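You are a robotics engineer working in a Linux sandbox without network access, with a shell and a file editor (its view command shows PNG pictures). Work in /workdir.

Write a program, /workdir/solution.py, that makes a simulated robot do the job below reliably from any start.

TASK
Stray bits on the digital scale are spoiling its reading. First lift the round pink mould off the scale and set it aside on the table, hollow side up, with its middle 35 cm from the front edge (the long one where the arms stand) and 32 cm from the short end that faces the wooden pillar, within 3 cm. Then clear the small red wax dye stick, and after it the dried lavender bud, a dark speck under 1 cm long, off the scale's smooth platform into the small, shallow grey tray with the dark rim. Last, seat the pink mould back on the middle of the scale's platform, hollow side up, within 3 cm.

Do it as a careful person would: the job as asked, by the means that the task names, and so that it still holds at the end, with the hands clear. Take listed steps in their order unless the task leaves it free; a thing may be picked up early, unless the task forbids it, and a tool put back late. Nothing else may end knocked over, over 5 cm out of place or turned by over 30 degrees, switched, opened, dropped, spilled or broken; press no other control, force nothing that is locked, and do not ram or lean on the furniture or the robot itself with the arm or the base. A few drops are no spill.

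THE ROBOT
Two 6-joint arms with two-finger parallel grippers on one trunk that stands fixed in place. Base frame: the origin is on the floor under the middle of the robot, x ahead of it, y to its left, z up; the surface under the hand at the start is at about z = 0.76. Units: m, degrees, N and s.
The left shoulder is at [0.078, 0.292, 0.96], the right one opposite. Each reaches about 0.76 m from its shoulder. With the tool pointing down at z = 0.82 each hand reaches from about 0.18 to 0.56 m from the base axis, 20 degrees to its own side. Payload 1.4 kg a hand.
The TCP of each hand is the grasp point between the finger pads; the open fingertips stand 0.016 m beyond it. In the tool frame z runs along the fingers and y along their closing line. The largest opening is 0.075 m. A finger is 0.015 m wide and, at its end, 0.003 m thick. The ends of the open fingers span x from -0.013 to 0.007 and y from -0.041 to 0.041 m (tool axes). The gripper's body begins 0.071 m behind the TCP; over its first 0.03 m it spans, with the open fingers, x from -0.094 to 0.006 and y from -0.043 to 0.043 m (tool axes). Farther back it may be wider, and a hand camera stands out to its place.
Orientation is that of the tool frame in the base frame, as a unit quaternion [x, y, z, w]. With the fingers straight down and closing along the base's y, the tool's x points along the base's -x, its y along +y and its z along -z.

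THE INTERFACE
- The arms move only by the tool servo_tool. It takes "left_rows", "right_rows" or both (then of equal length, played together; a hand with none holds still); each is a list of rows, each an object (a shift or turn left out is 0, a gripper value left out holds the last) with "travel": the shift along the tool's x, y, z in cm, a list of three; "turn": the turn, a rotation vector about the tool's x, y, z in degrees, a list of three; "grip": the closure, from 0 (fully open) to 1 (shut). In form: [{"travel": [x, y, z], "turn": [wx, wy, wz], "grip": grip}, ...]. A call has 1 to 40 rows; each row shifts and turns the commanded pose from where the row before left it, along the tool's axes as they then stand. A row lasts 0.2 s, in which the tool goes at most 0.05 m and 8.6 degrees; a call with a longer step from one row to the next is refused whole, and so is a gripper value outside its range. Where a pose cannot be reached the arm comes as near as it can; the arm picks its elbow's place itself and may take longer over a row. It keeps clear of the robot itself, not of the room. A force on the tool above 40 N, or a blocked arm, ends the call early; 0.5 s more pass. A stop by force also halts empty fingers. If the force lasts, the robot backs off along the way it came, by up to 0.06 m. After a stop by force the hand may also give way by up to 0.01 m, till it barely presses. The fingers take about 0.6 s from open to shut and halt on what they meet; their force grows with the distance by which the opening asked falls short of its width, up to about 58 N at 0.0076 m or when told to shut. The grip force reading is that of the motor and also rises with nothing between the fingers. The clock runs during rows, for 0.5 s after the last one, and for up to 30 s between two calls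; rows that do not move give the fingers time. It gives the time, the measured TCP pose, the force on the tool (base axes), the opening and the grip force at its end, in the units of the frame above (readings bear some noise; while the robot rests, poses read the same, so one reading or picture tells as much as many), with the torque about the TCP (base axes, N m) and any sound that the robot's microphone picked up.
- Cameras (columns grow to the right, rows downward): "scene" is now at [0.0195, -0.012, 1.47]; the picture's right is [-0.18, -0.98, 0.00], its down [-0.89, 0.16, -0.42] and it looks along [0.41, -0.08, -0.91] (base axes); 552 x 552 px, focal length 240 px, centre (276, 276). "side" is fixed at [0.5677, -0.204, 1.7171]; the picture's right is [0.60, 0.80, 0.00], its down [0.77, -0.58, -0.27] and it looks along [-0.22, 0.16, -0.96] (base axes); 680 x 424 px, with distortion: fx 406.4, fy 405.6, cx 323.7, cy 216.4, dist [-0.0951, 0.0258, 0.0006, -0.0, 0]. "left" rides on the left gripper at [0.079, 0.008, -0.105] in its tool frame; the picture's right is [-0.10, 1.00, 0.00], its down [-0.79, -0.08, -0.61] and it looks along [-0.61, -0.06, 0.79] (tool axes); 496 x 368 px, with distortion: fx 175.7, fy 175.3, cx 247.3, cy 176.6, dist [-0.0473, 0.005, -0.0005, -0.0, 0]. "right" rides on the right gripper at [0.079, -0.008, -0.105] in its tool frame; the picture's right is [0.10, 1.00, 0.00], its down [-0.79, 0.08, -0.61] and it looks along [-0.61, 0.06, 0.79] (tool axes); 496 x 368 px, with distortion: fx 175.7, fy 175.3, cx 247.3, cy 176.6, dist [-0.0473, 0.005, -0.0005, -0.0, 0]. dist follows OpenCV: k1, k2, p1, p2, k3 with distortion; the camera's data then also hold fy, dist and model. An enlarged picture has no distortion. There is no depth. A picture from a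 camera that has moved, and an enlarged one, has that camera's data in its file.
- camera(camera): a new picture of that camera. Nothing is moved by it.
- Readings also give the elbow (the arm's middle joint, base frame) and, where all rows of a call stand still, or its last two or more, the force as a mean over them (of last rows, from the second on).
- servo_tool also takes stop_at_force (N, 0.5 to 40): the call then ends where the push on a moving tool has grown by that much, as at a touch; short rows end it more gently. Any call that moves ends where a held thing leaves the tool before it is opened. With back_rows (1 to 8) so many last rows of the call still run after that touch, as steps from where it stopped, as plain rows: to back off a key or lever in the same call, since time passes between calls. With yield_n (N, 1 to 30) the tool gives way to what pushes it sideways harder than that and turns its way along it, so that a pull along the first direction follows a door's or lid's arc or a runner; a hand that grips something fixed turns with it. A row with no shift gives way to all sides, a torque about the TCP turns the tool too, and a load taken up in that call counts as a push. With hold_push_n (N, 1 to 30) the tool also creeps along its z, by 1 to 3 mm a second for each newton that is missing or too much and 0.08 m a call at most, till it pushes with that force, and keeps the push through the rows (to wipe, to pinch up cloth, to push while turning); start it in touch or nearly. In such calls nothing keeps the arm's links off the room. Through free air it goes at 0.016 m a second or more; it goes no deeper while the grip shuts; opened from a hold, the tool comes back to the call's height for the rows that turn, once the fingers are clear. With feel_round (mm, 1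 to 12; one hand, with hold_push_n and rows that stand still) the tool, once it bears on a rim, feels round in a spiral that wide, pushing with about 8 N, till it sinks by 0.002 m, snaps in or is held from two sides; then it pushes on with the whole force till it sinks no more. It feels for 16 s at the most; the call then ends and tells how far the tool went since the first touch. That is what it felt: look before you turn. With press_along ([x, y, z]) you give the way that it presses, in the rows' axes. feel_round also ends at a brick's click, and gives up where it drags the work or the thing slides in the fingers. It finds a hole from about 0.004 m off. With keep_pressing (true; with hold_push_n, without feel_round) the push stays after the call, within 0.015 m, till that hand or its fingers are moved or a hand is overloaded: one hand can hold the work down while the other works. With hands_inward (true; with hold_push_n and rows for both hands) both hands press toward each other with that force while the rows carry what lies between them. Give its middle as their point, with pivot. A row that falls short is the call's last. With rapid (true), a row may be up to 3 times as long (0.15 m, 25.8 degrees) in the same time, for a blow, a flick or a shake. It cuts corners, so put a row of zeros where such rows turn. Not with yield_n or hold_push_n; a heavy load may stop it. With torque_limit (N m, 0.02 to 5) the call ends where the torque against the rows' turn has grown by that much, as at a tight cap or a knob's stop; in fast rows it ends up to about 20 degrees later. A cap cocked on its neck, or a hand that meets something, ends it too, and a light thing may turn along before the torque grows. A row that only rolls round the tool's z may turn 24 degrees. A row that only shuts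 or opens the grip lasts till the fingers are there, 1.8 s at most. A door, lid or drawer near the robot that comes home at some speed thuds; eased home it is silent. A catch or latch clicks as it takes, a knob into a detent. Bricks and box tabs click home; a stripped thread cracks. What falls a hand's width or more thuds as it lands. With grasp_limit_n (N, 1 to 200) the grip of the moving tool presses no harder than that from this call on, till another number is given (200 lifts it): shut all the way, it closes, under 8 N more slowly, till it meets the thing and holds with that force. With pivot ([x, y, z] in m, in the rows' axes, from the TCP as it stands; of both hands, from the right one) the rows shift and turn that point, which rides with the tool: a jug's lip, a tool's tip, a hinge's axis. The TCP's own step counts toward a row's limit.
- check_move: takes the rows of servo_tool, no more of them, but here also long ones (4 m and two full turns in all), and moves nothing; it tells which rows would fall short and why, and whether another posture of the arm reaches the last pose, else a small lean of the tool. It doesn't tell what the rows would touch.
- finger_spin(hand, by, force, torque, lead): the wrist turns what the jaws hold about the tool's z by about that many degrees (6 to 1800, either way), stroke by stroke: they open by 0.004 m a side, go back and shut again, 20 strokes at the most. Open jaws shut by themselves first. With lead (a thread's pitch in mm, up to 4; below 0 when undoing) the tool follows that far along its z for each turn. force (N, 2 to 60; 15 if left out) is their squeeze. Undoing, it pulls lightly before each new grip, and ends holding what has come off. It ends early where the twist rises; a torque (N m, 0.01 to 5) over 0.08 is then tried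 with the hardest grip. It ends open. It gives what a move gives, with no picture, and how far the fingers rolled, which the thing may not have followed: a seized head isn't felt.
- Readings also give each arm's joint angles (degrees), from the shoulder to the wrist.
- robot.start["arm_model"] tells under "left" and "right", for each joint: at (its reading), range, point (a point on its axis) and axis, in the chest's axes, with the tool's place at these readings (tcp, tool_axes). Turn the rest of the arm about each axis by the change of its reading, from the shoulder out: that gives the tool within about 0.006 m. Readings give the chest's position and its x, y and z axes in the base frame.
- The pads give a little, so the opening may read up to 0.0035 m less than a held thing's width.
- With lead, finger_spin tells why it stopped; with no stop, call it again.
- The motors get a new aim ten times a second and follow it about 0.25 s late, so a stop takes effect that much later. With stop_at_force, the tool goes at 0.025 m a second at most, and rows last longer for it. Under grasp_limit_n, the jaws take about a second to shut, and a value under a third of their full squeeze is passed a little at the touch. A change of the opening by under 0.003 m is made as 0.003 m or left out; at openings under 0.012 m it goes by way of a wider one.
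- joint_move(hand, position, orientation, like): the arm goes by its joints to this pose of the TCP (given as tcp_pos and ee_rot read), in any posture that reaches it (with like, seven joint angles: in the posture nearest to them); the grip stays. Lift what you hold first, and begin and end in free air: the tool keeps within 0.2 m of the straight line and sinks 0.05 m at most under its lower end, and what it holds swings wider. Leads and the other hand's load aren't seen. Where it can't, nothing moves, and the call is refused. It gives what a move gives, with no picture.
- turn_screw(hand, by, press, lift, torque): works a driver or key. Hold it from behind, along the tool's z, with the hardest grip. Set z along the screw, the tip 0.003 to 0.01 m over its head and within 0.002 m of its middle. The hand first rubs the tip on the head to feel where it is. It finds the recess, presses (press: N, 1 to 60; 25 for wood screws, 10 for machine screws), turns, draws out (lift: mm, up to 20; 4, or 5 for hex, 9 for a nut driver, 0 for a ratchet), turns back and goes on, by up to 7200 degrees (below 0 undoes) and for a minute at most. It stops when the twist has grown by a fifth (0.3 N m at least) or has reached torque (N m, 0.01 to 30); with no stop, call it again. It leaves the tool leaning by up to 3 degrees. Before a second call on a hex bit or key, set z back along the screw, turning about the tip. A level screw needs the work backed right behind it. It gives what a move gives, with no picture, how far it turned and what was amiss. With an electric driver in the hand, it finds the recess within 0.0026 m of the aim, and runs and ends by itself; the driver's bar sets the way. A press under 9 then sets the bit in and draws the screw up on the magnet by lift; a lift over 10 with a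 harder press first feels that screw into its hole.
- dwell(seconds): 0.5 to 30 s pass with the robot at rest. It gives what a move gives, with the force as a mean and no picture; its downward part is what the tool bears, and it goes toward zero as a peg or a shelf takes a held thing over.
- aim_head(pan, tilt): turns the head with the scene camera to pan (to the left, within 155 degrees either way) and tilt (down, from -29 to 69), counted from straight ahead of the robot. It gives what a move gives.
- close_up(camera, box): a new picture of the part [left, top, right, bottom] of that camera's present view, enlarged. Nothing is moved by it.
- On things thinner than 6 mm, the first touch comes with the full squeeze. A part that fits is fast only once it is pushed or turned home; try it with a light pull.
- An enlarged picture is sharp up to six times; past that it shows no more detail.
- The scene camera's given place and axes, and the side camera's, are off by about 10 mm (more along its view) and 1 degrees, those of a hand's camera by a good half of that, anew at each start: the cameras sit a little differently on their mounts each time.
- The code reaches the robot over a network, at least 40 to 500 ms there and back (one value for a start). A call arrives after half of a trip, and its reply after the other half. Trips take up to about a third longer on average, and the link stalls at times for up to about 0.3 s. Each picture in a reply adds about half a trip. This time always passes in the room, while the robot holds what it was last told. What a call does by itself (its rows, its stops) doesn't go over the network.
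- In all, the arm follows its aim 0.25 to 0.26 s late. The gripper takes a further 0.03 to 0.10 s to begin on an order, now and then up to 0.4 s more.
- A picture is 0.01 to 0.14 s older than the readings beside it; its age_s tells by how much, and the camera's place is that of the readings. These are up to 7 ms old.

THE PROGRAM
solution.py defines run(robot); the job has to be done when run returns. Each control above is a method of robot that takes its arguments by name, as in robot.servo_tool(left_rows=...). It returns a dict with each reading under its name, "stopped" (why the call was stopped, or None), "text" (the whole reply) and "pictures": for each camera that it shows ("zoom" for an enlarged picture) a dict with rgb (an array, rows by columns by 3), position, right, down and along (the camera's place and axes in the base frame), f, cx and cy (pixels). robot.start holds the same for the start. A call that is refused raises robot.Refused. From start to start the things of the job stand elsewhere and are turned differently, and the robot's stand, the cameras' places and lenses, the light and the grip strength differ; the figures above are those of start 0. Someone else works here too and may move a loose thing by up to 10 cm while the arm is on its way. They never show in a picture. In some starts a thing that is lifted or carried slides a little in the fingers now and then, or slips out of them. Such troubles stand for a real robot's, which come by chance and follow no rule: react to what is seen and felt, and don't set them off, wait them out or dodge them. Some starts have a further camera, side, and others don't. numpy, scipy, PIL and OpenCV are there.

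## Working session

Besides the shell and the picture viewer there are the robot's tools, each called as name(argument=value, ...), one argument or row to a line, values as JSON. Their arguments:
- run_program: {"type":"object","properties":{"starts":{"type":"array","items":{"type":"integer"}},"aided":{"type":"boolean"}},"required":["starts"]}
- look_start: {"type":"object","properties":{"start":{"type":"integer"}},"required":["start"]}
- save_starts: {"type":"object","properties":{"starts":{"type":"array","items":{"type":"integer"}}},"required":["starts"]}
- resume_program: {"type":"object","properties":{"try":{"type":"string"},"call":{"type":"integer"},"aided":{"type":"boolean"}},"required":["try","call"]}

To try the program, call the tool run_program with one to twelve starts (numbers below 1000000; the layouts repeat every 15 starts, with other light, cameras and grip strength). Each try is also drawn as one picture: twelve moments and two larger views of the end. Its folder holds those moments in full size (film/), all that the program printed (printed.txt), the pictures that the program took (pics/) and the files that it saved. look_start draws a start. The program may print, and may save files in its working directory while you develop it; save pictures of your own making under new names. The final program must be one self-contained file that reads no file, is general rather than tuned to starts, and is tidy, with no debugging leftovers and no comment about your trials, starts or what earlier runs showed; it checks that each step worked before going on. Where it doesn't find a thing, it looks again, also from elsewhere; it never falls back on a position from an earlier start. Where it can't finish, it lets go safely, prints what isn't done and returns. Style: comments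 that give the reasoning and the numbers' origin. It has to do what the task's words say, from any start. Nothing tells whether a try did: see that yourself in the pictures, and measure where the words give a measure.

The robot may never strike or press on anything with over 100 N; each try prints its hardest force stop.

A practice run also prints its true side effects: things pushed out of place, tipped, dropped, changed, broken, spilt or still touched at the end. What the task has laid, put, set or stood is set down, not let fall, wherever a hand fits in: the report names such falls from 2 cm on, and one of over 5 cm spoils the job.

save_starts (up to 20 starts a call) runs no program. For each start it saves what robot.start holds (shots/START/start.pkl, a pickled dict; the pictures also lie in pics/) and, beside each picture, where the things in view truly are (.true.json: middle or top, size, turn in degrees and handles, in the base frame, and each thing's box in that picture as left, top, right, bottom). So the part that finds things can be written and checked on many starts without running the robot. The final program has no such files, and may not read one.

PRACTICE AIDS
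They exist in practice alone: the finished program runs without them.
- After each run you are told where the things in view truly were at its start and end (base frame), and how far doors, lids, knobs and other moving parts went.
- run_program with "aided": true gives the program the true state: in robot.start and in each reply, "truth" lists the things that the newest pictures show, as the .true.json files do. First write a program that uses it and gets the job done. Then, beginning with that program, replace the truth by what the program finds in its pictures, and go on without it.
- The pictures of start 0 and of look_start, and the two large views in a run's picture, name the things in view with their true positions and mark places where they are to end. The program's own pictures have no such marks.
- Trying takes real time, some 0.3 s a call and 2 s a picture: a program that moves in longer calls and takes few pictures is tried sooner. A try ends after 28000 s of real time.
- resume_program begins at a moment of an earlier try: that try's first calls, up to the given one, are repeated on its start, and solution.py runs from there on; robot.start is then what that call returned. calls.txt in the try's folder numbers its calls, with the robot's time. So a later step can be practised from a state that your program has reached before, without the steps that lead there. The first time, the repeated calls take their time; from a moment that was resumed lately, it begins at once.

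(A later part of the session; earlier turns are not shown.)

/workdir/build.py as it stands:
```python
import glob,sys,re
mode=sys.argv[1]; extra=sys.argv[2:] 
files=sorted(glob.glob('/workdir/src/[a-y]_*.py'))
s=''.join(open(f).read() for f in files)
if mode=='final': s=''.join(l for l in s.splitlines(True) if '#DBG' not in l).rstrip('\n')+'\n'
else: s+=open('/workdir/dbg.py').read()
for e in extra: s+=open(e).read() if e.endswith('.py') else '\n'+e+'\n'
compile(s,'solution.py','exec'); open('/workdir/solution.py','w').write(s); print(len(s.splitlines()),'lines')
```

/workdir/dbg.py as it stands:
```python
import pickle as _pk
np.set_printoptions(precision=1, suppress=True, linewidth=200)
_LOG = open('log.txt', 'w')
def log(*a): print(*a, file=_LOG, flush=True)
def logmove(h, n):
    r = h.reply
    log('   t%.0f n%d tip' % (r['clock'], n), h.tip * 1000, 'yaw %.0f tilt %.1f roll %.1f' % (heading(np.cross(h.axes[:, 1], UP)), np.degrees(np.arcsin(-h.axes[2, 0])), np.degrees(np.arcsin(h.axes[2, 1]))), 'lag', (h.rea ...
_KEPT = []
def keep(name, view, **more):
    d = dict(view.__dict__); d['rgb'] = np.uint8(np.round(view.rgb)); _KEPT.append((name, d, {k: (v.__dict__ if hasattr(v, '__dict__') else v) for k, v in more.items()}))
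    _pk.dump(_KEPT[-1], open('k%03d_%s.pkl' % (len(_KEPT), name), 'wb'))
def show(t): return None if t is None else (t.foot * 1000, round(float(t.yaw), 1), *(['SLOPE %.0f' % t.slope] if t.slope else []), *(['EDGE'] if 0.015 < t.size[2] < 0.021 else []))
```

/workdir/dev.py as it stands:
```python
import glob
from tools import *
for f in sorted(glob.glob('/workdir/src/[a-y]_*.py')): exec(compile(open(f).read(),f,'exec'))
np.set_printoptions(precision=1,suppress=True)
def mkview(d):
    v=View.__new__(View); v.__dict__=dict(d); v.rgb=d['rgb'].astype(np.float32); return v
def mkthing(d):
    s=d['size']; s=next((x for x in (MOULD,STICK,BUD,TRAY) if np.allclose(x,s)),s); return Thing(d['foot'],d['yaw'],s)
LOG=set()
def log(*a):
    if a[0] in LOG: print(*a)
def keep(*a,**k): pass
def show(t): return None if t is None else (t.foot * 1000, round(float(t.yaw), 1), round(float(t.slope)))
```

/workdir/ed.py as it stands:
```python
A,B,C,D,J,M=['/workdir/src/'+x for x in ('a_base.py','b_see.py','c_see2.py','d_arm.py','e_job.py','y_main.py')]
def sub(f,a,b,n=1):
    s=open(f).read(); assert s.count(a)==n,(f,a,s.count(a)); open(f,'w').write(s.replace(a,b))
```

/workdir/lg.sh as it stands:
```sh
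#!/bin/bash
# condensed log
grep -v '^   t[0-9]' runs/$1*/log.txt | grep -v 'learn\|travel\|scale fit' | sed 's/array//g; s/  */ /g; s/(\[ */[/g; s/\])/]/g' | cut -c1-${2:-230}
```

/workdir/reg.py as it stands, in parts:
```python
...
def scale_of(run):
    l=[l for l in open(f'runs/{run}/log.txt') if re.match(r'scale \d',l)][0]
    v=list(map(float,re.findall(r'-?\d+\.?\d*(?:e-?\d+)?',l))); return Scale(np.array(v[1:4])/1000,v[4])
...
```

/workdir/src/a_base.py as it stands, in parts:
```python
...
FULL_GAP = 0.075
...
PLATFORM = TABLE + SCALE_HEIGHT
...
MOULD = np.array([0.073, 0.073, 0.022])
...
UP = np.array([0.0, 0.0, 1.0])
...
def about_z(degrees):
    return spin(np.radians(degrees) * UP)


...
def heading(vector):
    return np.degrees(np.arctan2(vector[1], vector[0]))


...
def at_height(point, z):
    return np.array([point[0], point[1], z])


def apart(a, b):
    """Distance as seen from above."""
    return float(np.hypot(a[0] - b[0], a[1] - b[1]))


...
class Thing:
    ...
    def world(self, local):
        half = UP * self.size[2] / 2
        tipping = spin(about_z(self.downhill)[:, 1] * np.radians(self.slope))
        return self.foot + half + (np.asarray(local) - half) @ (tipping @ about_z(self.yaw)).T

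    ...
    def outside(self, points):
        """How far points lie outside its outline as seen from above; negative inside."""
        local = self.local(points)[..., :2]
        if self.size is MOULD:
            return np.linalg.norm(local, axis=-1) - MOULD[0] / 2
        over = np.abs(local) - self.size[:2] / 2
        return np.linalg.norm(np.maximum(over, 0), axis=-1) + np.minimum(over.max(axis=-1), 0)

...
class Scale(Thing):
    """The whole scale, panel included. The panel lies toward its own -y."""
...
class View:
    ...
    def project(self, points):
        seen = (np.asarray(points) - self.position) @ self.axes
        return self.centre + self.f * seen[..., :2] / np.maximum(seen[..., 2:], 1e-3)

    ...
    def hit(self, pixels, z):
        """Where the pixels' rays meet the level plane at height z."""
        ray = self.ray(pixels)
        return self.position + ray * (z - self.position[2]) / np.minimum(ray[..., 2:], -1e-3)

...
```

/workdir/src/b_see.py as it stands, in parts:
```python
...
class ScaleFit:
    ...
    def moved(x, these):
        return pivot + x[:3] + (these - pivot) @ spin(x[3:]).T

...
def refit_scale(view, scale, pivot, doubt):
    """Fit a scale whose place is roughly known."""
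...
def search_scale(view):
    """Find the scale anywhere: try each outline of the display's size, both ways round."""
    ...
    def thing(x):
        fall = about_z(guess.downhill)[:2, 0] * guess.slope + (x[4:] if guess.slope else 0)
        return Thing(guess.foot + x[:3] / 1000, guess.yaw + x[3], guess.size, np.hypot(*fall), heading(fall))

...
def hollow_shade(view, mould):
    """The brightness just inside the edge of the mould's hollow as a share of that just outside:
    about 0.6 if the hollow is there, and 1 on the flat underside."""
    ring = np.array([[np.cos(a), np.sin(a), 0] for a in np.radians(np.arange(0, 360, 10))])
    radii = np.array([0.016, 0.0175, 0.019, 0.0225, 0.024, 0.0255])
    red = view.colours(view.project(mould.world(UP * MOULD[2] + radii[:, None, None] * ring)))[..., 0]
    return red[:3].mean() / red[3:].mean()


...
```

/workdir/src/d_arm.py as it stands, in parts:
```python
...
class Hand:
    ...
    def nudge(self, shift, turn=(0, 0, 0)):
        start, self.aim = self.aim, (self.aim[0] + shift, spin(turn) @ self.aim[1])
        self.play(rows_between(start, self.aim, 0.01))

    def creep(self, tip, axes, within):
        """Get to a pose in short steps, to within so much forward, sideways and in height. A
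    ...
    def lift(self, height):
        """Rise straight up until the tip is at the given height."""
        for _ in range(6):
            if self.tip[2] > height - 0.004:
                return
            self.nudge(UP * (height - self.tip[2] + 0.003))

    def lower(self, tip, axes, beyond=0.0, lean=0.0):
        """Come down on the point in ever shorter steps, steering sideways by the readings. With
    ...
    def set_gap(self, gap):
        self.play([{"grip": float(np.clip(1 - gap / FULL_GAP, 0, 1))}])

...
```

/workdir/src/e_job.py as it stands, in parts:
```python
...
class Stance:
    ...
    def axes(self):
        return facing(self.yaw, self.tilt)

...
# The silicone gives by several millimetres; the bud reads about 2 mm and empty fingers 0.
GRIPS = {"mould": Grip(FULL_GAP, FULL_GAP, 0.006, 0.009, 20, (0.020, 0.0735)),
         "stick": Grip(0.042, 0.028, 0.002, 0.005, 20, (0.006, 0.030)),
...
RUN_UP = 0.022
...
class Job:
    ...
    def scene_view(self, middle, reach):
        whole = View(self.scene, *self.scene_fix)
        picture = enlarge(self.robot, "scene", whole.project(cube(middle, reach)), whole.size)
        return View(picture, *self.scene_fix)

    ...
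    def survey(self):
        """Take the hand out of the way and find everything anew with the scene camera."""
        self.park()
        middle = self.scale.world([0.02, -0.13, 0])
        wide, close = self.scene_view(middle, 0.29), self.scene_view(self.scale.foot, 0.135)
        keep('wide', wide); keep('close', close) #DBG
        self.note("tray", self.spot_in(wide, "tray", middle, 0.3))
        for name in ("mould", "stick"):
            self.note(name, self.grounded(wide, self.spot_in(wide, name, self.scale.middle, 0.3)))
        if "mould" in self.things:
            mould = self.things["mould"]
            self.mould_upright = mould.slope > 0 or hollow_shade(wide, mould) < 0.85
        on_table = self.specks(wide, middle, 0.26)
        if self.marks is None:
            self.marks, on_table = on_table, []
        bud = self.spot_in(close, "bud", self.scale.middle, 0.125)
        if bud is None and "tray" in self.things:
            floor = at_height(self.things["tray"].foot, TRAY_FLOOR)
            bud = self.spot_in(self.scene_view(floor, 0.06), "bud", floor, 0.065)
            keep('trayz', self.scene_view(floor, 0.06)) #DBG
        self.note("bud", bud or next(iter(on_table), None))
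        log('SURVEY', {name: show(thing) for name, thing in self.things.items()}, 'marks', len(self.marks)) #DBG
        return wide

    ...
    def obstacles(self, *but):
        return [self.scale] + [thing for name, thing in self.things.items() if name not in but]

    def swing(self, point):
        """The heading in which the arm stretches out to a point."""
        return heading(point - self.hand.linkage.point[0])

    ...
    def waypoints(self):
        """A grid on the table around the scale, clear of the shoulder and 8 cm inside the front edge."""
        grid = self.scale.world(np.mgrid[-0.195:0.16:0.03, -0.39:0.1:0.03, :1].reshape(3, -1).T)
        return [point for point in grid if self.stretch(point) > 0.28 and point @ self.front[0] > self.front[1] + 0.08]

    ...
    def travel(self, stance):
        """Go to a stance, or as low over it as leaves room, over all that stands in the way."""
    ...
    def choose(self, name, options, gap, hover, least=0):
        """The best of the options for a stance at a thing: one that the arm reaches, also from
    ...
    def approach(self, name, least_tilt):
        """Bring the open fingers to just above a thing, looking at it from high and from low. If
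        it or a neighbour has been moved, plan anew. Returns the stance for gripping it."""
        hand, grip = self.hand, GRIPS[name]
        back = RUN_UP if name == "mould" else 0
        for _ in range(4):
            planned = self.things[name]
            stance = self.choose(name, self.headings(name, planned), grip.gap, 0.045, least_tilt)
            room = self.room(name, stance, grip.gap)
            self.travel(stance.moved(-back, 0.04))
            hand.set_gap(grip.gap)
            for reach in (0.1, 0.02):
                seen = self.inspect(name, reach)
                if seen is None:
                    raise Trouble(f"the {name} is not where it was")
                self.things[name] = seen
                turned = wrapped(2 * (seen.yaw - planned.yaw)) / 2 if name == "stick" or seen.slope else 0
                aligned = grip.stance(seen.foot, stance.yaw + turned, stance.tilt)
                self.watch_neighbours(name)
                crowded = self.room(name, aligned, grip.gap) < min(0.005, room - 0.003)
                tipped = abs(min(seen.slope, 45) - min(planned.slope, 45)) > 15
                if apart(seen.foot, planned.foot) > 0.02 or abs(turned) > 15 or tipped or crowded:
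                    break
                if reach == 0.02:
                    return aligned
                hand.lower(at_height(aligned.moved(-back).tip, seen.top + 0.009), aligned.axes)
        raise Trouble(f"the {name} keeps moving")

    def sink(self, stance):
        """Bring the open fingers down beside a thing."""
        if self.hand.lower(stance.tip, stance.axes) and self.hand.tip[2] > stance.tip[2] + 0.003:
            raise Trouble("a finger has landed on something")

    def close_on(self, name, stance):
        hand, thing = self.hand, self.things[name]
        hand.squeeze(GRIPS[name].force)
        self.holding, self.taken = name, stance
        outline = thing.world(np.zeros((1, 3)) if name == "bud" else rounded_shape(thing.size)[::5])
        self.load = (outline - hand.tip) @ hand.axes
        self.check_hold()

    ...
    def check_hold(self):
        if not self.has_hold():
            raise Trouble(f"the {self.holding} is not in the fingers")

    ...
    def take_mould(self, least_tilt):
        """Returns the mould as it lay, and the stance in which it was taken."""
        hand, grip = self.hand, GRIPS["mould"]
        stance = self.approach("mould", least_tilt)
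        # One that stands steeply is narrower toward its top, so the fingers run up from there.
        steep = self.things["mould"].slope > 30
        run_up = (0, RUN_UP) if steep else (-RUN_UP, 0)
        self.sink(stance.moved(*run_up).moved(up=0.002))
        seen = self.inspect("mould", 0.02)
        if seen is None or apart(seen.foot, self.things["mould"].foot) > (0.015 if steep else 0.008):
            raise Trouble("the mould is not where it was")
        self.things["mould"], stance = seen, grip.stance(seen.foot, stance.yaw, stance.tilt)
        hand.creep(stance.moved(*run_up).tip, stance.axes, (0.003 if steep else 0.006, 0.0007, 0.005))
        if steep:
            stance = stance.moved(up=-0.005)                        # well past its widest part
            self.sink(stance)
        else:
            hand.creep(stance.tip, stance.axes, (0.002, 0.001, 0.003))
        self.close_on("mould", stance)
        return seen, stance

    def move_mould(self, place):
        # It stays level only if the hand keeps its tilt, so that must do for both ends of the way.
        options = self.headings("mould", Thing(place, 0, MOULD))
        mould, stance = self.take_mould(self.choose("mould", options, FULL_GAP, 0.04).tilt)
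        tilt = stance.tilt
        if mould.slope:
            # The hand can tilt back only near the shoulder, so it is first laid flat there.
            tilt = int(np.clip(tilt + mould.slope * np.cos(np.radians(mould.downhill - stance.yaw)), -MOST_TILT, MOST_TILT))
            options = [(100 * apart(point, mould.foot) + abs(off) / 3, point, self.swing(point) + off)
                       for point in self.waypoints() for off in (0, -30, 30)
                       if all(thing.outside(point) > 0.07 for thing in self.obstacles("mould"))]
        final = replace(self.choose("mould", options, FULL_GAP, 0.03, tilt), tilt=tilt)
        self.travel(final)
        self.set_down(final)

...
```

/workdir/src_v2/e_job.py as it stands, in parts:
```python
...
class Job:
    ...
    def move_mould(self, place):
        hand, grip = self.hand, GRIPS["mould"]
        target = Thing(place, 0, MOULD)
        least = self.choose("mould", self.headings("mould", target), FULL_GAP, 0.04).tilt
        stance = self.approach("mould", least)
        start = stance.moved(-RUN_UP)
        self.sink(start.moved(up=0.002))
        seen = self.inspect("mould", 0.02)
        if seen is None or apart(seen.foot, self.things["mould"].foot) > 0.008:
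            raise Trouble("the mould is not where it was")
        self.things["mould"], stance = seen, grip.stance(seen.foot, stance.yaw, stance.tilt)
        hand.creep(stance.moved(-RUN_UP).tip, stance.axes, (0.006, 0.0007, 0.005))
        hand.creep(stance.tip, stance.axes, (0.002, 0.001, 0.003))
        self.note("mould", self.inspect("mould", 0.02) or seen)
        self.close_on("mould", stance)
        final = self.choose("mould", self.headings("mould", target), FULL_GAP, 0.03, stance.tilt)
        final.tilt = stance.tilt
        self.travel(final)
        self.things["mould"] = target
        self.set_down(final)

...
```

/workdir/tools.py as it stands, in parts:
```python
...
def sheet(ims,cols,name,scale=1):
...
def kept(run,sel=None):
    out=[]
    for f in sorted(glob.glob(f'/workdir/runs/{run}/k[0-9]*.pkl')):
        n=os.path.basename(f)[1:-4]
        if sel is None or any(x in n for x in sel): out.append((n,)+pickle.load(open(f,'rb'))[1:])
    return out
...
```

```bash
cd /workdir && cat > f5.py <<'E'
from reg import *
import time
for p in sys.argv[1:]:
  for r in sorted(glob.glob('runs/'+p)):
    run=os.path.basename(r); scale=scale_of(run); out=[]
    for n,d,m in kept(run,['wide']):
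        view=mkview(d); t=time.time()
        fit=refit_scale(view,scale,scale.middle,2)
        if fit is None: out.append('None'); continue
        mid=view.hit(view.project(fit.middle),PLATFORM)
        out.append('%4.1f %4.1f %4.1f s%d'%(*((mid-scale.middle)[:2]*1000),heading(fit.axes[:,0])-scale.yaw,fit.support))
    print(run,' | '.join(out[:7]),'%.1fs'%(time.time()-t))
E
python f5.py '014*' '018*'
```

```text
014_start15  0.0  0.1  0.0 s155 |  0.0  0.1 -0.0 s156 |  0.0 -0.1  0.0 s155 |  0.3 -0.1  0.1 s155 |  0.3 -0.1  0.1 s156 0.4s
014_start16  0.1 -0.0 -0.0 s156 |  0.1 -0.0 -0.0 s156 |  0.1 -0.3 -0.0 s156 |  0.4 -0.2  0.1 s156 |  0.3 -0.3  0.1 s156 0.2s
014_start17  0.1 -0.1 -0.1 s156 |  0.2 -0.1  0.0 s156 |  0.2  0.0  0.0 s156 |  1.1  0.2  0.3 s156 |  1.1  0.2  0.4 s156 0.5s
014_start18  0.0 -0.0  0.0 s155 | -0.1  0.0  0.0 s156 | -0.1  0.2  0.1 s156 |  0.0  0.2  0.1 s156 | -0.2  0.0  0.2 s156 0.4s
014_start19  0.1 -0.1 -0.0 s156 |  0.2 -0.2 -0.0 s156 |  0.2 -0.1 -0.0 s156 |  0.1 -0.1 -0.1 s156 | -0.0 -0.2 -0.1 s156 0.4s
014_start20  0.1 -0.1 -0.1 s156 |  0.1 -0.0 -0.1 s156 |  0.1  0.3 -0.0 s156 |  0.1  0.3 -0.0 s156 | -0.8  2.4  0.7 s152 | -0.8  2.4  0.7 s152 | -0.8  2.4  0.7 s152 0.4s
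014_start21  0.1 -0.1  0.0 s156 |  0.1  0.0  0.1 s156 |  0.1 -0.1  0.1 s156 |  0.5  0.0  0.1 s156 |  0.4 -0.1  0.2 s156 0.2s
014_start22  0.0 -0.0  0.0 s156 | -0.0  0.1  0.0 s156 | -0.1  0.1  0.0 s156 | -0.0  0.1  0.0 s156 |  0.3  0.0  0.1 s156 |  0.2 -0.0  0.1 s156 0.3s
014_start25  0.0 -0.1 -0.0 s156 |  0.0 -0.1  0.0 s155 | -0.0 -0.1 -0.0 s156 | -0.0 -0.1  0.0 s156 | -0.0 -0.2  0.0 s156 0.5s
014_start26 -0.0 -0.1  0.0 s155 0.4s
014_start27  0.0 -0.0  0.0 s156 |  0.0 -0.0  0.0 s156 |  0.0 -0.0  0.0 s156 |  0.0 -0.0  0.0 s155 |  0.0 -0.0  0.0 s152 0.2s
014_start29  0.1 -0.1 -0.0 s155 |  0.1 -0.0  0.0 s156 |  0.1  0.2  0.0 s155 | -0.1  0.1 -0.1 s156 | -0.1  0.1 -0.0 s156 0.4s
018_start0  0.0 -0.2  0.0 s154 | -0.0 -0.1  0.1 s143 | -0.0 -0.1  0.1 s156 | -0.1 -0.5  0.2 s155 | -0.3 -0.4  0.0 s156 | -0.4 -0.6 -0.1 s156 0.4s
018_start1  0.2 -0.2  0.0 s156 |  0.2 -0.3 -0.0 s143 |  0.2 -0.2  0.0 s143 |  0.2 -0.2  0.0 s143 |  0.2 -0.2  0.0 s143 |  0.2 -0.3  0.0 s142 |  0.2 -0.2  0.0 s143 0.3s
018_start3  0.1  0.1  0.0 s156 | -0.1  0.1  0.0 s144 | -0.2  0.1  0.1 s156 | -0.2  0.1  0.1 s156 |  0.4  0.1  0.2 s156 |  0.4  0.2  0.2 s156 0.4s
018_start9  0.2 -0.0  0.0 s156 |  0.1 -0.1  0.0 s145 |  0.1 -0.0  0.0 s156 |  0.1  0.0  0.0 s156 |  0.2  0.0  0.0 s156 |  4.9  4.2 -0.2 s156 |  4.9  4.2 -0.2 s156 0.4s
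```

```bash
cd /workdir && python - <<'E'
from ed import *
sub(J,'''        wide, close = self.scene_view(middle, 0.29), self.scene_view(self.scale.foot, 0.135)
''','''        wide = self.scene_view(middle, 0.29)
        fit = refit_scale(wide, self.scale, self.scale.middle, 2) or search_scale(wide)   # it is loose, too
        if fit is not None:
            self.scale = Scale(wide.hit(wide.project(fit.middle), PLATFORM), heading(fit.axes[:, 0]))
        close = self.scene_view(self.scale.foot, 0.135)
''')
E
python build.py dev drop.py "DROPS['mould']=[('edge',3,8)]"
```

```text
1740 lines
```

run_program(
  starts=[1,6,0],
  aided=true,
)

```text
start 1: the program ran to its end; ended at 494 s after 291 calls; force stops 0; side effects: mould pink tipped; picture: runs/019_start1/film.png
truly, at the start (base frame, m): seven-petal silicone mould middle [0.35, 0.108, 0.812], turned -90.0 degrees; white desk top top [0.34, -0.25, 0.76], turned -90.0 degrees; wax dye stick middle [0.375, 0.013, 0.807], turned -90.0 degrees; small weighing tray top [0.258, -0.11, 0.763], turned -86.0 degrees; scale platform top [0.35, 0.068, 0.801], turned -90.0 degrees; scale power button middle [0.406, -0.045, 0.784], slid to -0.0 (shut 0.0, open 0.002); tare button middle [0.3, -0.046, 0.783], slid to -0.0 (shut 0.0, open 0.002); small weighing tray middle [0.258, -0.11, 0.766], turned -86.0 degrees; digital scale middle [0.35, 0.052, 0.78], turned 0.0 degrees; blue hand fan middle [0.611, -0.254, 0.792], turned -87.0 degrees; blue hand fan button middle [0.611, -0.263, 0.808], slid to -0.0 (shut 0.0, open 0.002); black hand fan rotor middle [0.662, -0.209, 0.844], turned to 0.0 degrees (shut 0.0, open 360.0); modelling tool middle [0.619, -0.079, 0.77], turned -84.0 degrees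; black hand fan button middle [0.652, -0.252, 0.829], slid to -0.0 (shut 0.0, open 0.002); black hand fan middle [0.651, -0.258, 0.831], turned -103.0 degrees; slotted basket middle [0.631, -0.288, 0.795], turned -90.0 degrees
truly, at the end (base frame, m): seven-petal silicone mould middle [0.255, 0.1, 0.795], turned -91.0 degrees; white desk top top [0.34, -0.25, 0.76], turned -90.0 degrees; wax dye stick middle [0.375, 0.013, 0.807], turned -90.0 degrees; small weighing tray top [0.258, -0.11, 0.763], turned -86.0 degrees; dried lavender bud middle [0.31, 0.018, 0.802], turned -90.0 degrees; scale platform top [0.35, 0.068, 0.801], turned -90.0 degrees; wax rose middle [0.5, 0.365, 0.775], turned -90.0 degrees; wax blossom middle [0.435, 0.611, 0.767], turned -95.0 degrees; wax pumpkin middle [0.432, 0.649, 0.771], turned -102.0 degrees; wax star middle [0.486, 0.606, 0.765], turned -93.0 degrees; wax daisy middle [0.436, 0.691, 0.765], turned -84.0 degrees; wax medallion middle [0.487, 0.66, 0.766], turned -99.0 degrees; wax bear middle [0.538, 0.612, 0.77], turned -79.0 degrees; wax peony middle [0.536, 0.653, 0.77], turned -110.0 degrees; small wax daisy middle [0.479, 0.699, 0.765], turned -96.0 degrees; drawer key middle [0.621, 0.415, 0.762], turned -70.0 degrees
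truly, parts that move: scale power button slides from 0 (shut) to 2 (open) mm: -0 at the start, -0 to -0 on the way, -0 at the end; tare button slides from 0 (shut) to 2 (open) mm: -0 at the start, -0 to -0 on the way, -0 at the end; blue hand fan button slides from 0 (shut) to 2 (open) mm: -0 at the start, -0 to -0 on the way, -0 at the end; black hand fan rotor turns from 0 (shut) to 360 (open) degrees: 0 at the start, 0 to 0 on the way, 0 at the end; black hand fan button slides from 0 (shut) to 2 (open) mm: -0 at the start, -0 to -0 on the way, -0 at the end
Looking again, as dropped on purpose.
Looking again, as the mould keeps moving.
Looking again, as the mould keeps moving.
Looking again, as the mould keeps moving.
Looking again, as the mould keeps moving.
Looking again, as the mould keeps moving.
Looking again, as the mould keeps moving.
Looking again, as the mould keeps moving.
Giving up, as eight tries were not enough. Not done: set the mould aside; clear the stick into the tray; clear the bud into the tray; seat the mould on the scale; see that stick and bud have stayed in the tray.

start 6: the program ran to its end; ended at 487 s after 271 calls; force stops 0; side effects: mould pink tipped; picture: runs/019_start6/film.png
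truly, at the start (base frame, m): seven-petal silicone mould middle [0.35, 0.158, 0.812], turned -90.0 degrees; white desk top top [0.34, -0.2, 0.76], turned -90.0 degrees; wax dye stick middle [0.375, 0.063, 0.807], turned -90.0 degrees; small weighing tray top [0.381, -0.177, 0.763], turned -140.0 degrees; scale platform top [0.35, 0.118, 0.801], turned -90.0 degrees; digital scale middle [0.35, 0.102, 0.78], turned 0.0 degrees; small weighing tray middle [0.381, -0.177, 0.766], turned -140.0 degrees; tare button middle [0.3, 0.004, 0.783], slid to -0.0 (shut 0.0, open 0.002); scale power button middle [0.406, 0.005, 0.784], slid to -0.0 (shut 0.0, open 0.002); blue hand fan rotor middle [0.609, -0.165, 0.803], turned to 0.0 degrees (shut 0.0, open 360.0); blue hand fan middle [0.611, -0.204, 0.792], turned -87.0 degrees; steel tray middle [0.575, 0.235, 0.769], turned -90.0 degrees; black hand fan rotor middle [0.662, -0.159, 0.844], turned to 0.0 degrees (shut 0.0, open 360.0); black hand fan button middle [0.652, -0.202, 0.829], slid to -0.0 (shut 0.0, open 0.002); black hand fan middle [0.651, -0.208, 0.831], turned -103.0 degrees; modelling tool middle [0.619, -0.029, 0.77], turned -84.0 degrees
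truly, at the end (base frame, m): seven-petal silicone mould middle [0.245, 0.1, 0.795], turned 102.0 degrees; white desk top top [0.34, -0.2, 0.76], turned -90.0 degrees; wax dye stick middle [0.375, 0.063, 0.807], turned -90.0 degrees; small weighing tray top [0.381, -0.177, 0.763], turned -140.0 degrees; dried lavender bud middle [0.31, 0.068, 0.802], turned -90.0 degrees; scale platform top [0.35, 0.118, 0.801], turned -90.0 degrees; wax rose middle [0.5, 0.415, 0.775], turned -90.0 degrees; wax blossom middle [0.435, 0.661, 0.767], turned -95.0 degrees; wax star middle [0.486, 0.656, 0.765], turned -93.0 degrees; wax pumpkin middle [0.432, 0.699, 0.771], turned -102.0 degrees; drawer key middle [0.622, 0.465, 0.762], turned -70.0 degrees; wax bear middle [0.538, 0.662, 0.77], turned -79.0 degrees; wax medallion middle [0.487, 0.71, 0.766], turned -99.0 degrees; wax daisy middle [0.436, 0.741, 0.765], turned -84.0 degrees; small weighing tray middle [0.381, -0.177, 0.766], turned -140.0 degrees; large fresh five-petal wax flower middle [0.6, 0.285, 0.778], turned -90.0 degrees
truly, parts that move: tare button slides from 0 (shut) to 2 (open) mm: -0 at the start, -0 to -0 on the way, -0 at the end; scale power button slides from 0 (shut) to 2 (open) mm: -0 at the start, -0 to -0 on the way, -0 at the end; blue hand fan rotor turns from 0 (shut) to 360 (open) degrees: 0 at the start, 0 to 0 on the way, 0 at the end; black hand fan rotor turns from 0 (shut) to 360 (open) degrees: 0 at the start, 0 to 0 on the way, 0 at the end; black hand fan button slides from 0 (shut) to 2 (open) mm: -0 at the start, -0 to -0 on the way, -0 at the end
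Looking again, as dropped on purpose.
Looking again, as a finger has landed on something.
Looking again, as a finger has landed on something.
Looking again, as a finger has landed on something.
Looking again, as a finger has landed on something.
Looking again, as a finger has landed on something.
Looking again, as a finger has landed on something.
Looking again, as a finger has landed on something.
Giving up, as eight tries were not enough. Not done: set the mould aside; clear the stick into the tray; clear the bud into the tray; seat the mould on the scale; see that stick and bud have stayed in the tray.

start 0: the program ran to its end; ended at 169 s after 82 calls; force stops 0; side effects: mould pink tipped; picture: runs/019_start0/film.png
truly, at the start (base frame, m): seven-petal silicone mould middle [0.4, 0.158, 0.812], turned -90.0 degrees; white desk top top [0.39, -0.2, 0.76], turned -90.0 degrees; wax dye stick middle [0.425, 0.063, 0.807], turned -90.0 degrees; small weighing tray top [0.415, -0.13, 0.763], turned -131.0 degrees; scale platform top [0.4, 0.118, 0.801], turned -90.0 degrees; digital scale middle [0.4, 0.102, 0.78], turned 0.0 degrees; tare button middle [0.35, 0.004, 0.783], slid to -0.0 (shut 0.0, open 0.002); scale power button middle [0.456, 0.005, 0.784], slid to -0.0 (shut 0.0, open 0.002); small weighing tray middle [0.415, -0.13, 0.766], turned -131.0 degrees; steel tray middle [0.625, 0.235, 0.769], turned -90.0 degrees; lockable drawer middle [0.344, -0.017, 0.64], slid to 0.0 (shut 0.0, open 0.33); large fresh five-petal wax flower middle [0.65, 0.285, 0.778], turned -90.0 degrees; five-petal silicone mould middle [0.65, 0.285, 0.777], turned -90.0 degrees; wax rose middle [0.55, 0.415, 0.775], turned -90.0 degrees;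 wax dye stick middle [0.693, 0.053, 0.77], turned -87.0 degrees; blue hand fan rotor middle [0.659, -0.165, 0.803], turned to 0.0 degrees (shut 0.0, open 360.0)
truly, at the end (base frame, m): seven-petal silicone mould middle [0.313, 0.153, 0.796], turned -98.0 degrees; white desk top top [0.39, -0.2, 0.76], turned -90.0 degrees; wax dye stick middle [0.43, 0.092, 0.807], turned -94.0 degrees; small weighing tray top [0.415, -0.13, 0.763], turned -131.0 degrees; dried lavender bud middle [0.36, 0.068, 0.802], turned -90.0 degrees; scale platform top [0.4, 0.118, 0.801], turned -90.0 degrees; wax rose middle [0.55, 0.415, 0.775], turned -90.0 degrees; wax blossom middle [0.485, 0.661, 0.767], turned -95.0 degrees; wax pumpkin middle [0.482, 0.699, 0.771], turned -102.0 degrees; wax star middle [0.536, 0.656, 0.765], turned -93.0 degrees; digital scale middle [0.4, 0.102, 0.78], turned 0.0 degrees; wax daisy middle [0.486, 0.741, 0.765], turned -84.0 degrees; wax medallion middle [0.537, 0.71, 0.766], turned -99.0 degrees; wax bear middle [0.588, 0.662, 0.77], turned -79.0 degrees; drawer key middle [0.672, 0.465, 0.762], turned -70.0 degrees; large fresh five-petal wax flower middle [0.65, 0.285, 0.778], turned -90.0 degrees
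truly, parts that move: tare button slides from 0 (shut) to 2 (open) mm: -0 at the start, -0 to -0 on the way, -0 at the end; scale power button slides from 0 (shut) to 2 (open) mm: -0 at the start, -0 to -0 on the way, -0 at the end; lockable drawer slides from 0 (shut) to 330 (open) mm: 0 at the start, 0 to 0 on the way, 0 at the end; blue hand fan rotor turns from 0 (shut) to 360 (open) degrees: 0 at the start, 0 to 0 on the way, 0 at the end
Looking again, as dropped on purpose.
Looking again, as the arm does not reach the place for the mould.
Looking again, as the arm does not reach the place for the mould.
Looking again, as the arm does not reach the place for the mould.
Looking again, as the arm does not reach the place for the mould.
Looking again, as the arm does not reach the place for the mould.
Looking again, as the arm does not reach the place for the mould.
Looking again, as the arm does not reach the place for the mould.
Giving up, as eight tries were not enough. Not done: set the mould aside; clear the stick into the tray; clear the bud into the tray; seat the mould on the scale; see that stick and bud have stayed in the tray.
```

```bash
cd /workdir && for s in 1 6 0; do ./lg.sh 019_start$s 170 | sed -n '/^DROP/,$p' | head -17; echo; done; python -c "
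from tools import *
ims=[]
for r,sel in (('019_start1',['012','013','014','015']),('019_start6',['012','013','014','015']),('019_start0',['012','014'])):
    for n,d,m in kept(r,sel):
        i=d['rgb'].copy()
        if i.shape[0]>400: i=cv2.resize(i,(369,369),interpolation=cv2.INTER_AREA)
        cv2.putText(i,r[4:]+' '+n,(4,18),0,0.65,(255,255,0),2); ims.append(i)
sheet(ims,4,'v/a.png',0.7)"
```

```text
DROP mould at [-77.7 27.6 31.2] off 6
TROUBLE dropped on purpose
SURVEY {'tray': ([245.8, -109.1, 760. ], 4.7), 'mould': ([243.8, 99.8, 787.7], -179.5, 'SLOPE 85'), 'stick': ([365. , 14.5, 801. ], 0.5), 'bud': ([298.4, 18.6, 801. ], 90
 choose mould cost 0 [ 461.4 -121.9 766. ] yaw 24 0
 choose mould cost 298 [253.4 99.8 793.7] yaw -180 0
 inspect mould ([239.8, 101.8, 787.7], 179.3, 'SLOPE 27') was ([243.8, 99.8, 787.7], -179.5, 'SLOPE 85')
 choose mould cost 119 [243.5 101.5 782.5] yaw 179 0
 inspect mould ([238.4, 101.9, 787.7], 177.2, 'SLOPE 25') was ([233.9, 101.6, 776.5], 179.3, 'SLOPE 27')
 inspect mould ([243.5, 101.6, 788.6], 179.7, 'SLOPE 92') was ([231.8, 101.5, 775.7], 177.2, 'SLOPE 25')
 choose mould cost 269 [253.3 101.6 794.8] yaw 180 0
 inspect mould ([243.3, 101.2, 789.5], 175.7, 'SLOPE 28') was ([243.7, 101.6, 788.8], 179.7, 'SLOPE 92')
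 choose mould cost 253 [246.3 99.9 782.7] yaw 176 0
 inspect mould ([240. , 101.8, 788.6], -178.5, 'SLOPE 21') was ([236.7, 100.7, 776.7], 175.7, 'SLOPE 28')
 inspect mould ([243.7, 102. , 788.7], 179.8, 'SLOPE 92') was ([231.7, 101.8, 773.9], -178.5, 'SLOPE 21')
TROUBLE the mould keeps moving
SURVEY {'tray': ([245.9, -109.1, 760. ], 4.7), 'mould': ([243.8, 99.8, 787.7], -179.5, 'SLOPE 84'), 'stick': ([365. , 14.5, 801. ], 0.5), 'bud': ([298.4, 18.6, 801. ], 91
 choose mould cost 0 [ 461.4 -121.9 766. ] yaw 24 0

DROP mould at [-75.4 27.6 31.2] off 4
TROUBLE dropped on purpose
SURVEY {'tray': ([378.5, -164.1, 760. ], -50.3), 'mould': ([241.6, 146.2, 788.4], 178.5, 'SLOPE 89'), 'stick': ([375.4, 76.1, 801. ], 180.0), 'bud': ([308.8, 80.3, 801. ]
 choose mould cost 3 [471.3 -63. 766. ] yaw 30 3
 choose mould cost 42 [250.3 146. 794.4] yaw 178 3
 inspect mould ([239.2, 145.7, 790.3], -1.8, 'SLOPE 90') was ([241.6, 146.2, 788.4], 178.5, 'SLOPE 89')
 inspect mould ([240.9, 145.6, 788.3], 177.8, 'SLOPE 93') was ([238.1, 145.6, 788.5], -1.8, 'SLOPE 90')
 inspect mould ([237.6, 145.7, 788.6], -2.0, 'SLOPE 87') was ([241.3, 145.7, 788.9], 177.8, 'SLOPE 93')
TROUBLE a finger has landed on something
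SURVEY {'tray': ([378.4, -164.1, 760. ], -50.3), 'mould': ([244. , 141.7, 787.9], 179.3, 'SLOPE 86'), 'stick': ([375.3, 76.1, 801. ], 0.0), 'bud': ([308.8, 80.3, 801. ], 
 choose mould cost 3 [471.3 -63. 766. ] yaw 30 3
 choose mould cost 84 [252.7 141.6 793.9] yaw 179 3
 inspect mould ([242. , 140.5, 790.9], -0.8, 'SLOPE 94') was ([244. , 141.7, 787.9], 179.3, 'SLOPE 86')
 inspect mould ([242.6, 141.1, 788.2], 178.9, 'SLOPE 88') was ([240.8, 140.4, 789.1], -0.8, 'SLOPE 94')
 inspect mould ([242.1, 141.3, 788.2], 178.6, 'SLOPE 88') was ([242.7, 141. , 788.3], 178.9, 'SLOPE 88')
TROUBLE a finger has landed on something
SURVEY {'tray': ([378.4, -164.1, 760. ], -50.3), 'mould': ([243.5, 125.3, 788.1], -178.2, 'SLOPE 87'), 'stick': ([375.3, 76.1, 801. ], 0.0), 'bud': ([308.8, 80.3, 801. ],

DROP mould at [-72.3 25.9 31.3] off 0
TROUBLE dropped on purpose
SURVEY {'tray': ([425.5, -121. , 760. ], -40.5), 'mould': ([324.8, 161.6, 786.5], -179.8, 'SLOPE 60'), 'stick': ([444. , 102.6, 801. ], 175.9), 'bud': ([372.2, 77. , 801.
 choose mould cost 18 [537.3 -64.2 766. ] yaw 26 18
TROUBLE the arm does not reach the place for the mould
SURVEY {'tray': ([425.5, -121. , 760. ], -40.5), 'mould': ([324.7, 161.6, 786.5], -180.0, 'SLOPE 60'), 'stick': ([444. , 102.6, 801. ], 175.9), 'bud': ([372.1, 77.1, 801.
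 choose mould cost 18 [537.3 -64.2 766. ] yaw 26 18
TROUBLE the arm does not reach the place for the mould
SURVEY {'tray': ([425.5, -121. , 760. ], -40.5), 'mould': ([324.7, 161.6, 786.5], -179.9, 'SLOPE 61'), 'stick': ([444. , 102.6, 801. ], 175.9), 'bud': ([372.2, 77. , 801.
 choose mould cost 18 [537.3 -64.2 766. ] yaw 26 18
TROUBLE the arm does not reach the place for the mould
SURVEY {'tray': ([425.5, -121. , 760. ], -40.4), 'mould': ([324.7, 161.6, 786.5], -179.8, 'SLOPE 61'), 'stick': ([444. , 102.6, 801. ], 175.9), 'bud': ([372.2, 77. , 801.
 choose mould cost 18 [537.3 -64.2 766. ] yaw 26 18
TROUBLE the arm does not reach the place for the mould
SURVEY {'tray': ([425.5, -120.9, 760. ], -40.5), 'mould': ([324.7, 161.6, 786.5], -179.8, 'SLOPE 61'), 'stick': ([444. , 102.6, 801. ], 175.9), 'bud': ([372.2, 77. , 801.
 choose mould cost 18 [537.3 -64.2 766. ] yaw 26 18
TROUBLE the arm does not reach the place for the mould
```

View /workdir/v/a.png

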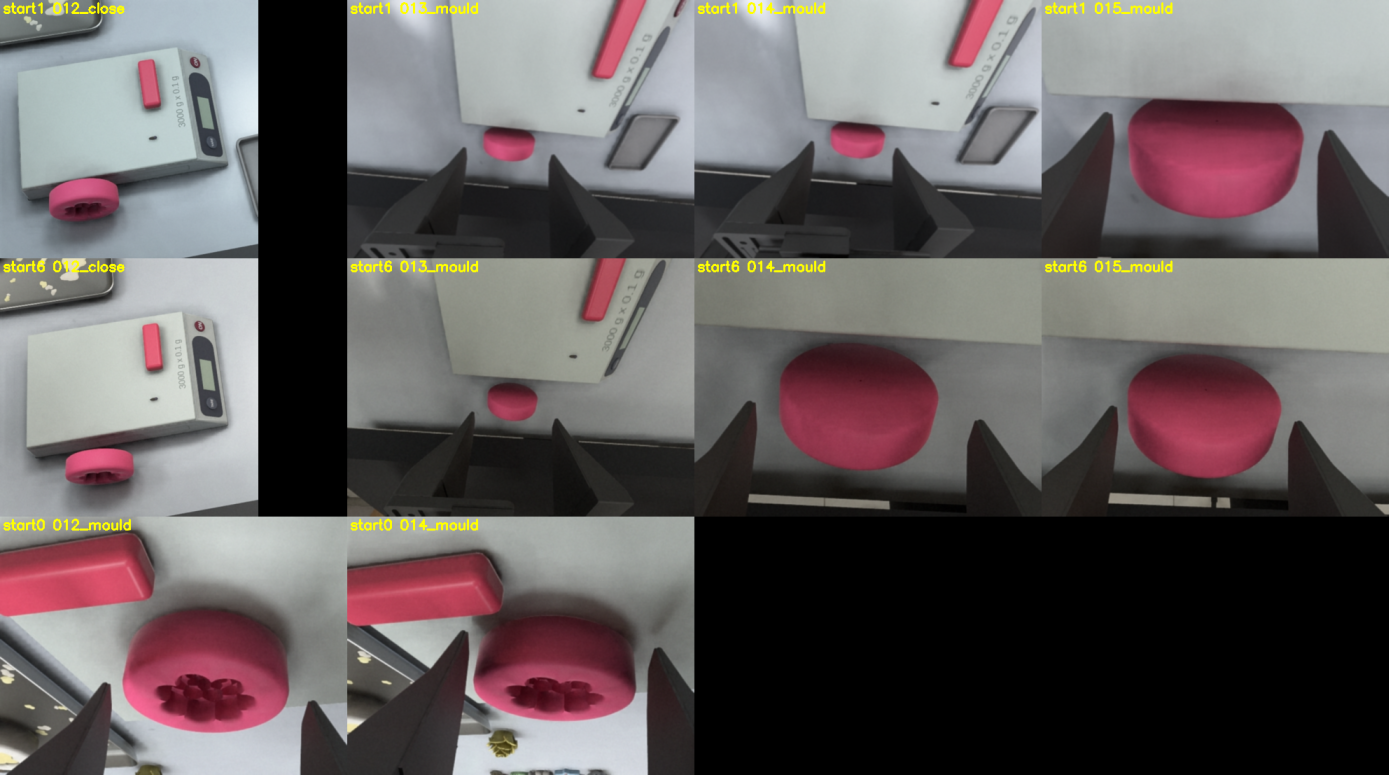

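```bash
cd /workdir && cp -r src src_v3 && python - <<'E'
from ed import *
sub(B,'''    about 0.6 if the hollow is there, and 1 on the flat underside."""
''','''    about 0.6 if the hollow is there, and 1 on the flat underside. A face that is turned away
    tells nothing and gets a value in between."""
    face = mould.world(UP * MOULD[2])
    if (face - mould.world(0 * UP)) @ (view.position - face) < 0:
        return 0.85
''')
sub(J,'''        # One that stands steeply is narrower toward its top, so the fingers run up from there.
        steep = self.things["mould"].slope > 30
        run_up = (0, RUN_UP) if steep else (-RUN_UP, 0)
        self.sink(stance.moved(*run_up).moved(up=0.002))
''','''        self.sink(stance.moved(-RUN_UP, 0.002))
''')
sub(J,'> (0.015 if steep else 0.008):','> 0.008:')
sub(J,'''        hand.creep(stance.moved(*run_up).tip, stance.axes, (0.003 if steep else 0.006, 0.0007, 0.005))
        if steep:
            stance = stance.moved(up=-0.005)                        # well past its widest part
            self.sink(stance)
        else:
            hand.creep(stance.tip, stance.axes, (0.002, 0.001, 0.003))
''','''        hand.creep(stance.moved(-RUN_UP).tip, stance.axes, (0.006, 0.0007, 0.005))
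        hand.creep(stance.tip, stance.axes, (0.002, 0.001, 0.003))
''')
sub(J,'tipped = abs(min(seen.slope, 45) - min(planned.slope, 45)) > 15','tipped = abs(seen.slope - planned.slope) > 15')
sub(J,'20, (0.020, 0.0735)),','20, (0.010, 0.0735)),')
sub(J,'''    def move_mould(self, place):
''','''    def open_places(self):
        """Options for laying the mould on bare table near where it is."""
        return [(100 * apart(point, self.things["mould"].foot) + abs(off) / 3, point, self.swing(point) + off)
                for point in self.waypoints() for off in (0, -30, 30)
                if all(thing.outside(point) > 0.07 for thing in self.obstacles("mould"))]

    def topple_mould(self):
        """One that has come to stand on its rim is taken by its two faces, at its top 25 mm. It
        is stood on bare table and tipped over onto its underside."""
        hand, mould = self.hand, self.things["mould"]
        top = at_height(mould.world([-0.024, 0, MOULD[2] / 2]), max(mould.top - 0.031, PLATFORM))
        stance = self.choose("mould", [(0, top, mould.downhill + side) for side in (90, -90)], 0.06, 0.06)
        self.travel(stance.moved(up=0.06))
        hand.set_gap(0.06)
        self.sink(stance)
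        self.close_on("mould", stance)
        # It comes to lie half its width and half its thickness from where it stood.
        hollow = about_z(mould.downhill - stance.yaw)[:, 0]
        options = [(cost, point + about_z(yaw) @ hollow * 0.048 + UP * (top[2] - mould.bottom), yaw)
                   for cost, point, yaw in self.open_places()]
        final = self.choose("mould", options, FULL_GAP, 0.03, stance.tilt)
        self.travel(final)
        self.check_hold()
        hand.lower(final.tip, final.axes, beyond=0.012)
        hand.set_gap(FULL_GAP)
        self.holding = None
        hand.nudge(about_z(final.yaw) @ hollow * -0.055)
        hand.lift(final.tip[2] + 0.04)

    def move_mould(self, place):
        if self.things["mould"].slope > 42:
            return self.topple_mould()
''')
sub(J,'''            options = [(100 * apart(point, mould.foot) + abs(off) / 3, point, self.swing(point) + off)
                       for point in self.waypoints() for off in (0, -30, 30)
                       if all(thing.outside(point) > 0.07 for thing in self.obstacles("mould"))]
''','''            options = self.open_places()
''')
E
python build.py dev drop.py "DROPS['mould']=[('edge',1,8)]"
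```

```text
1766 lines
```

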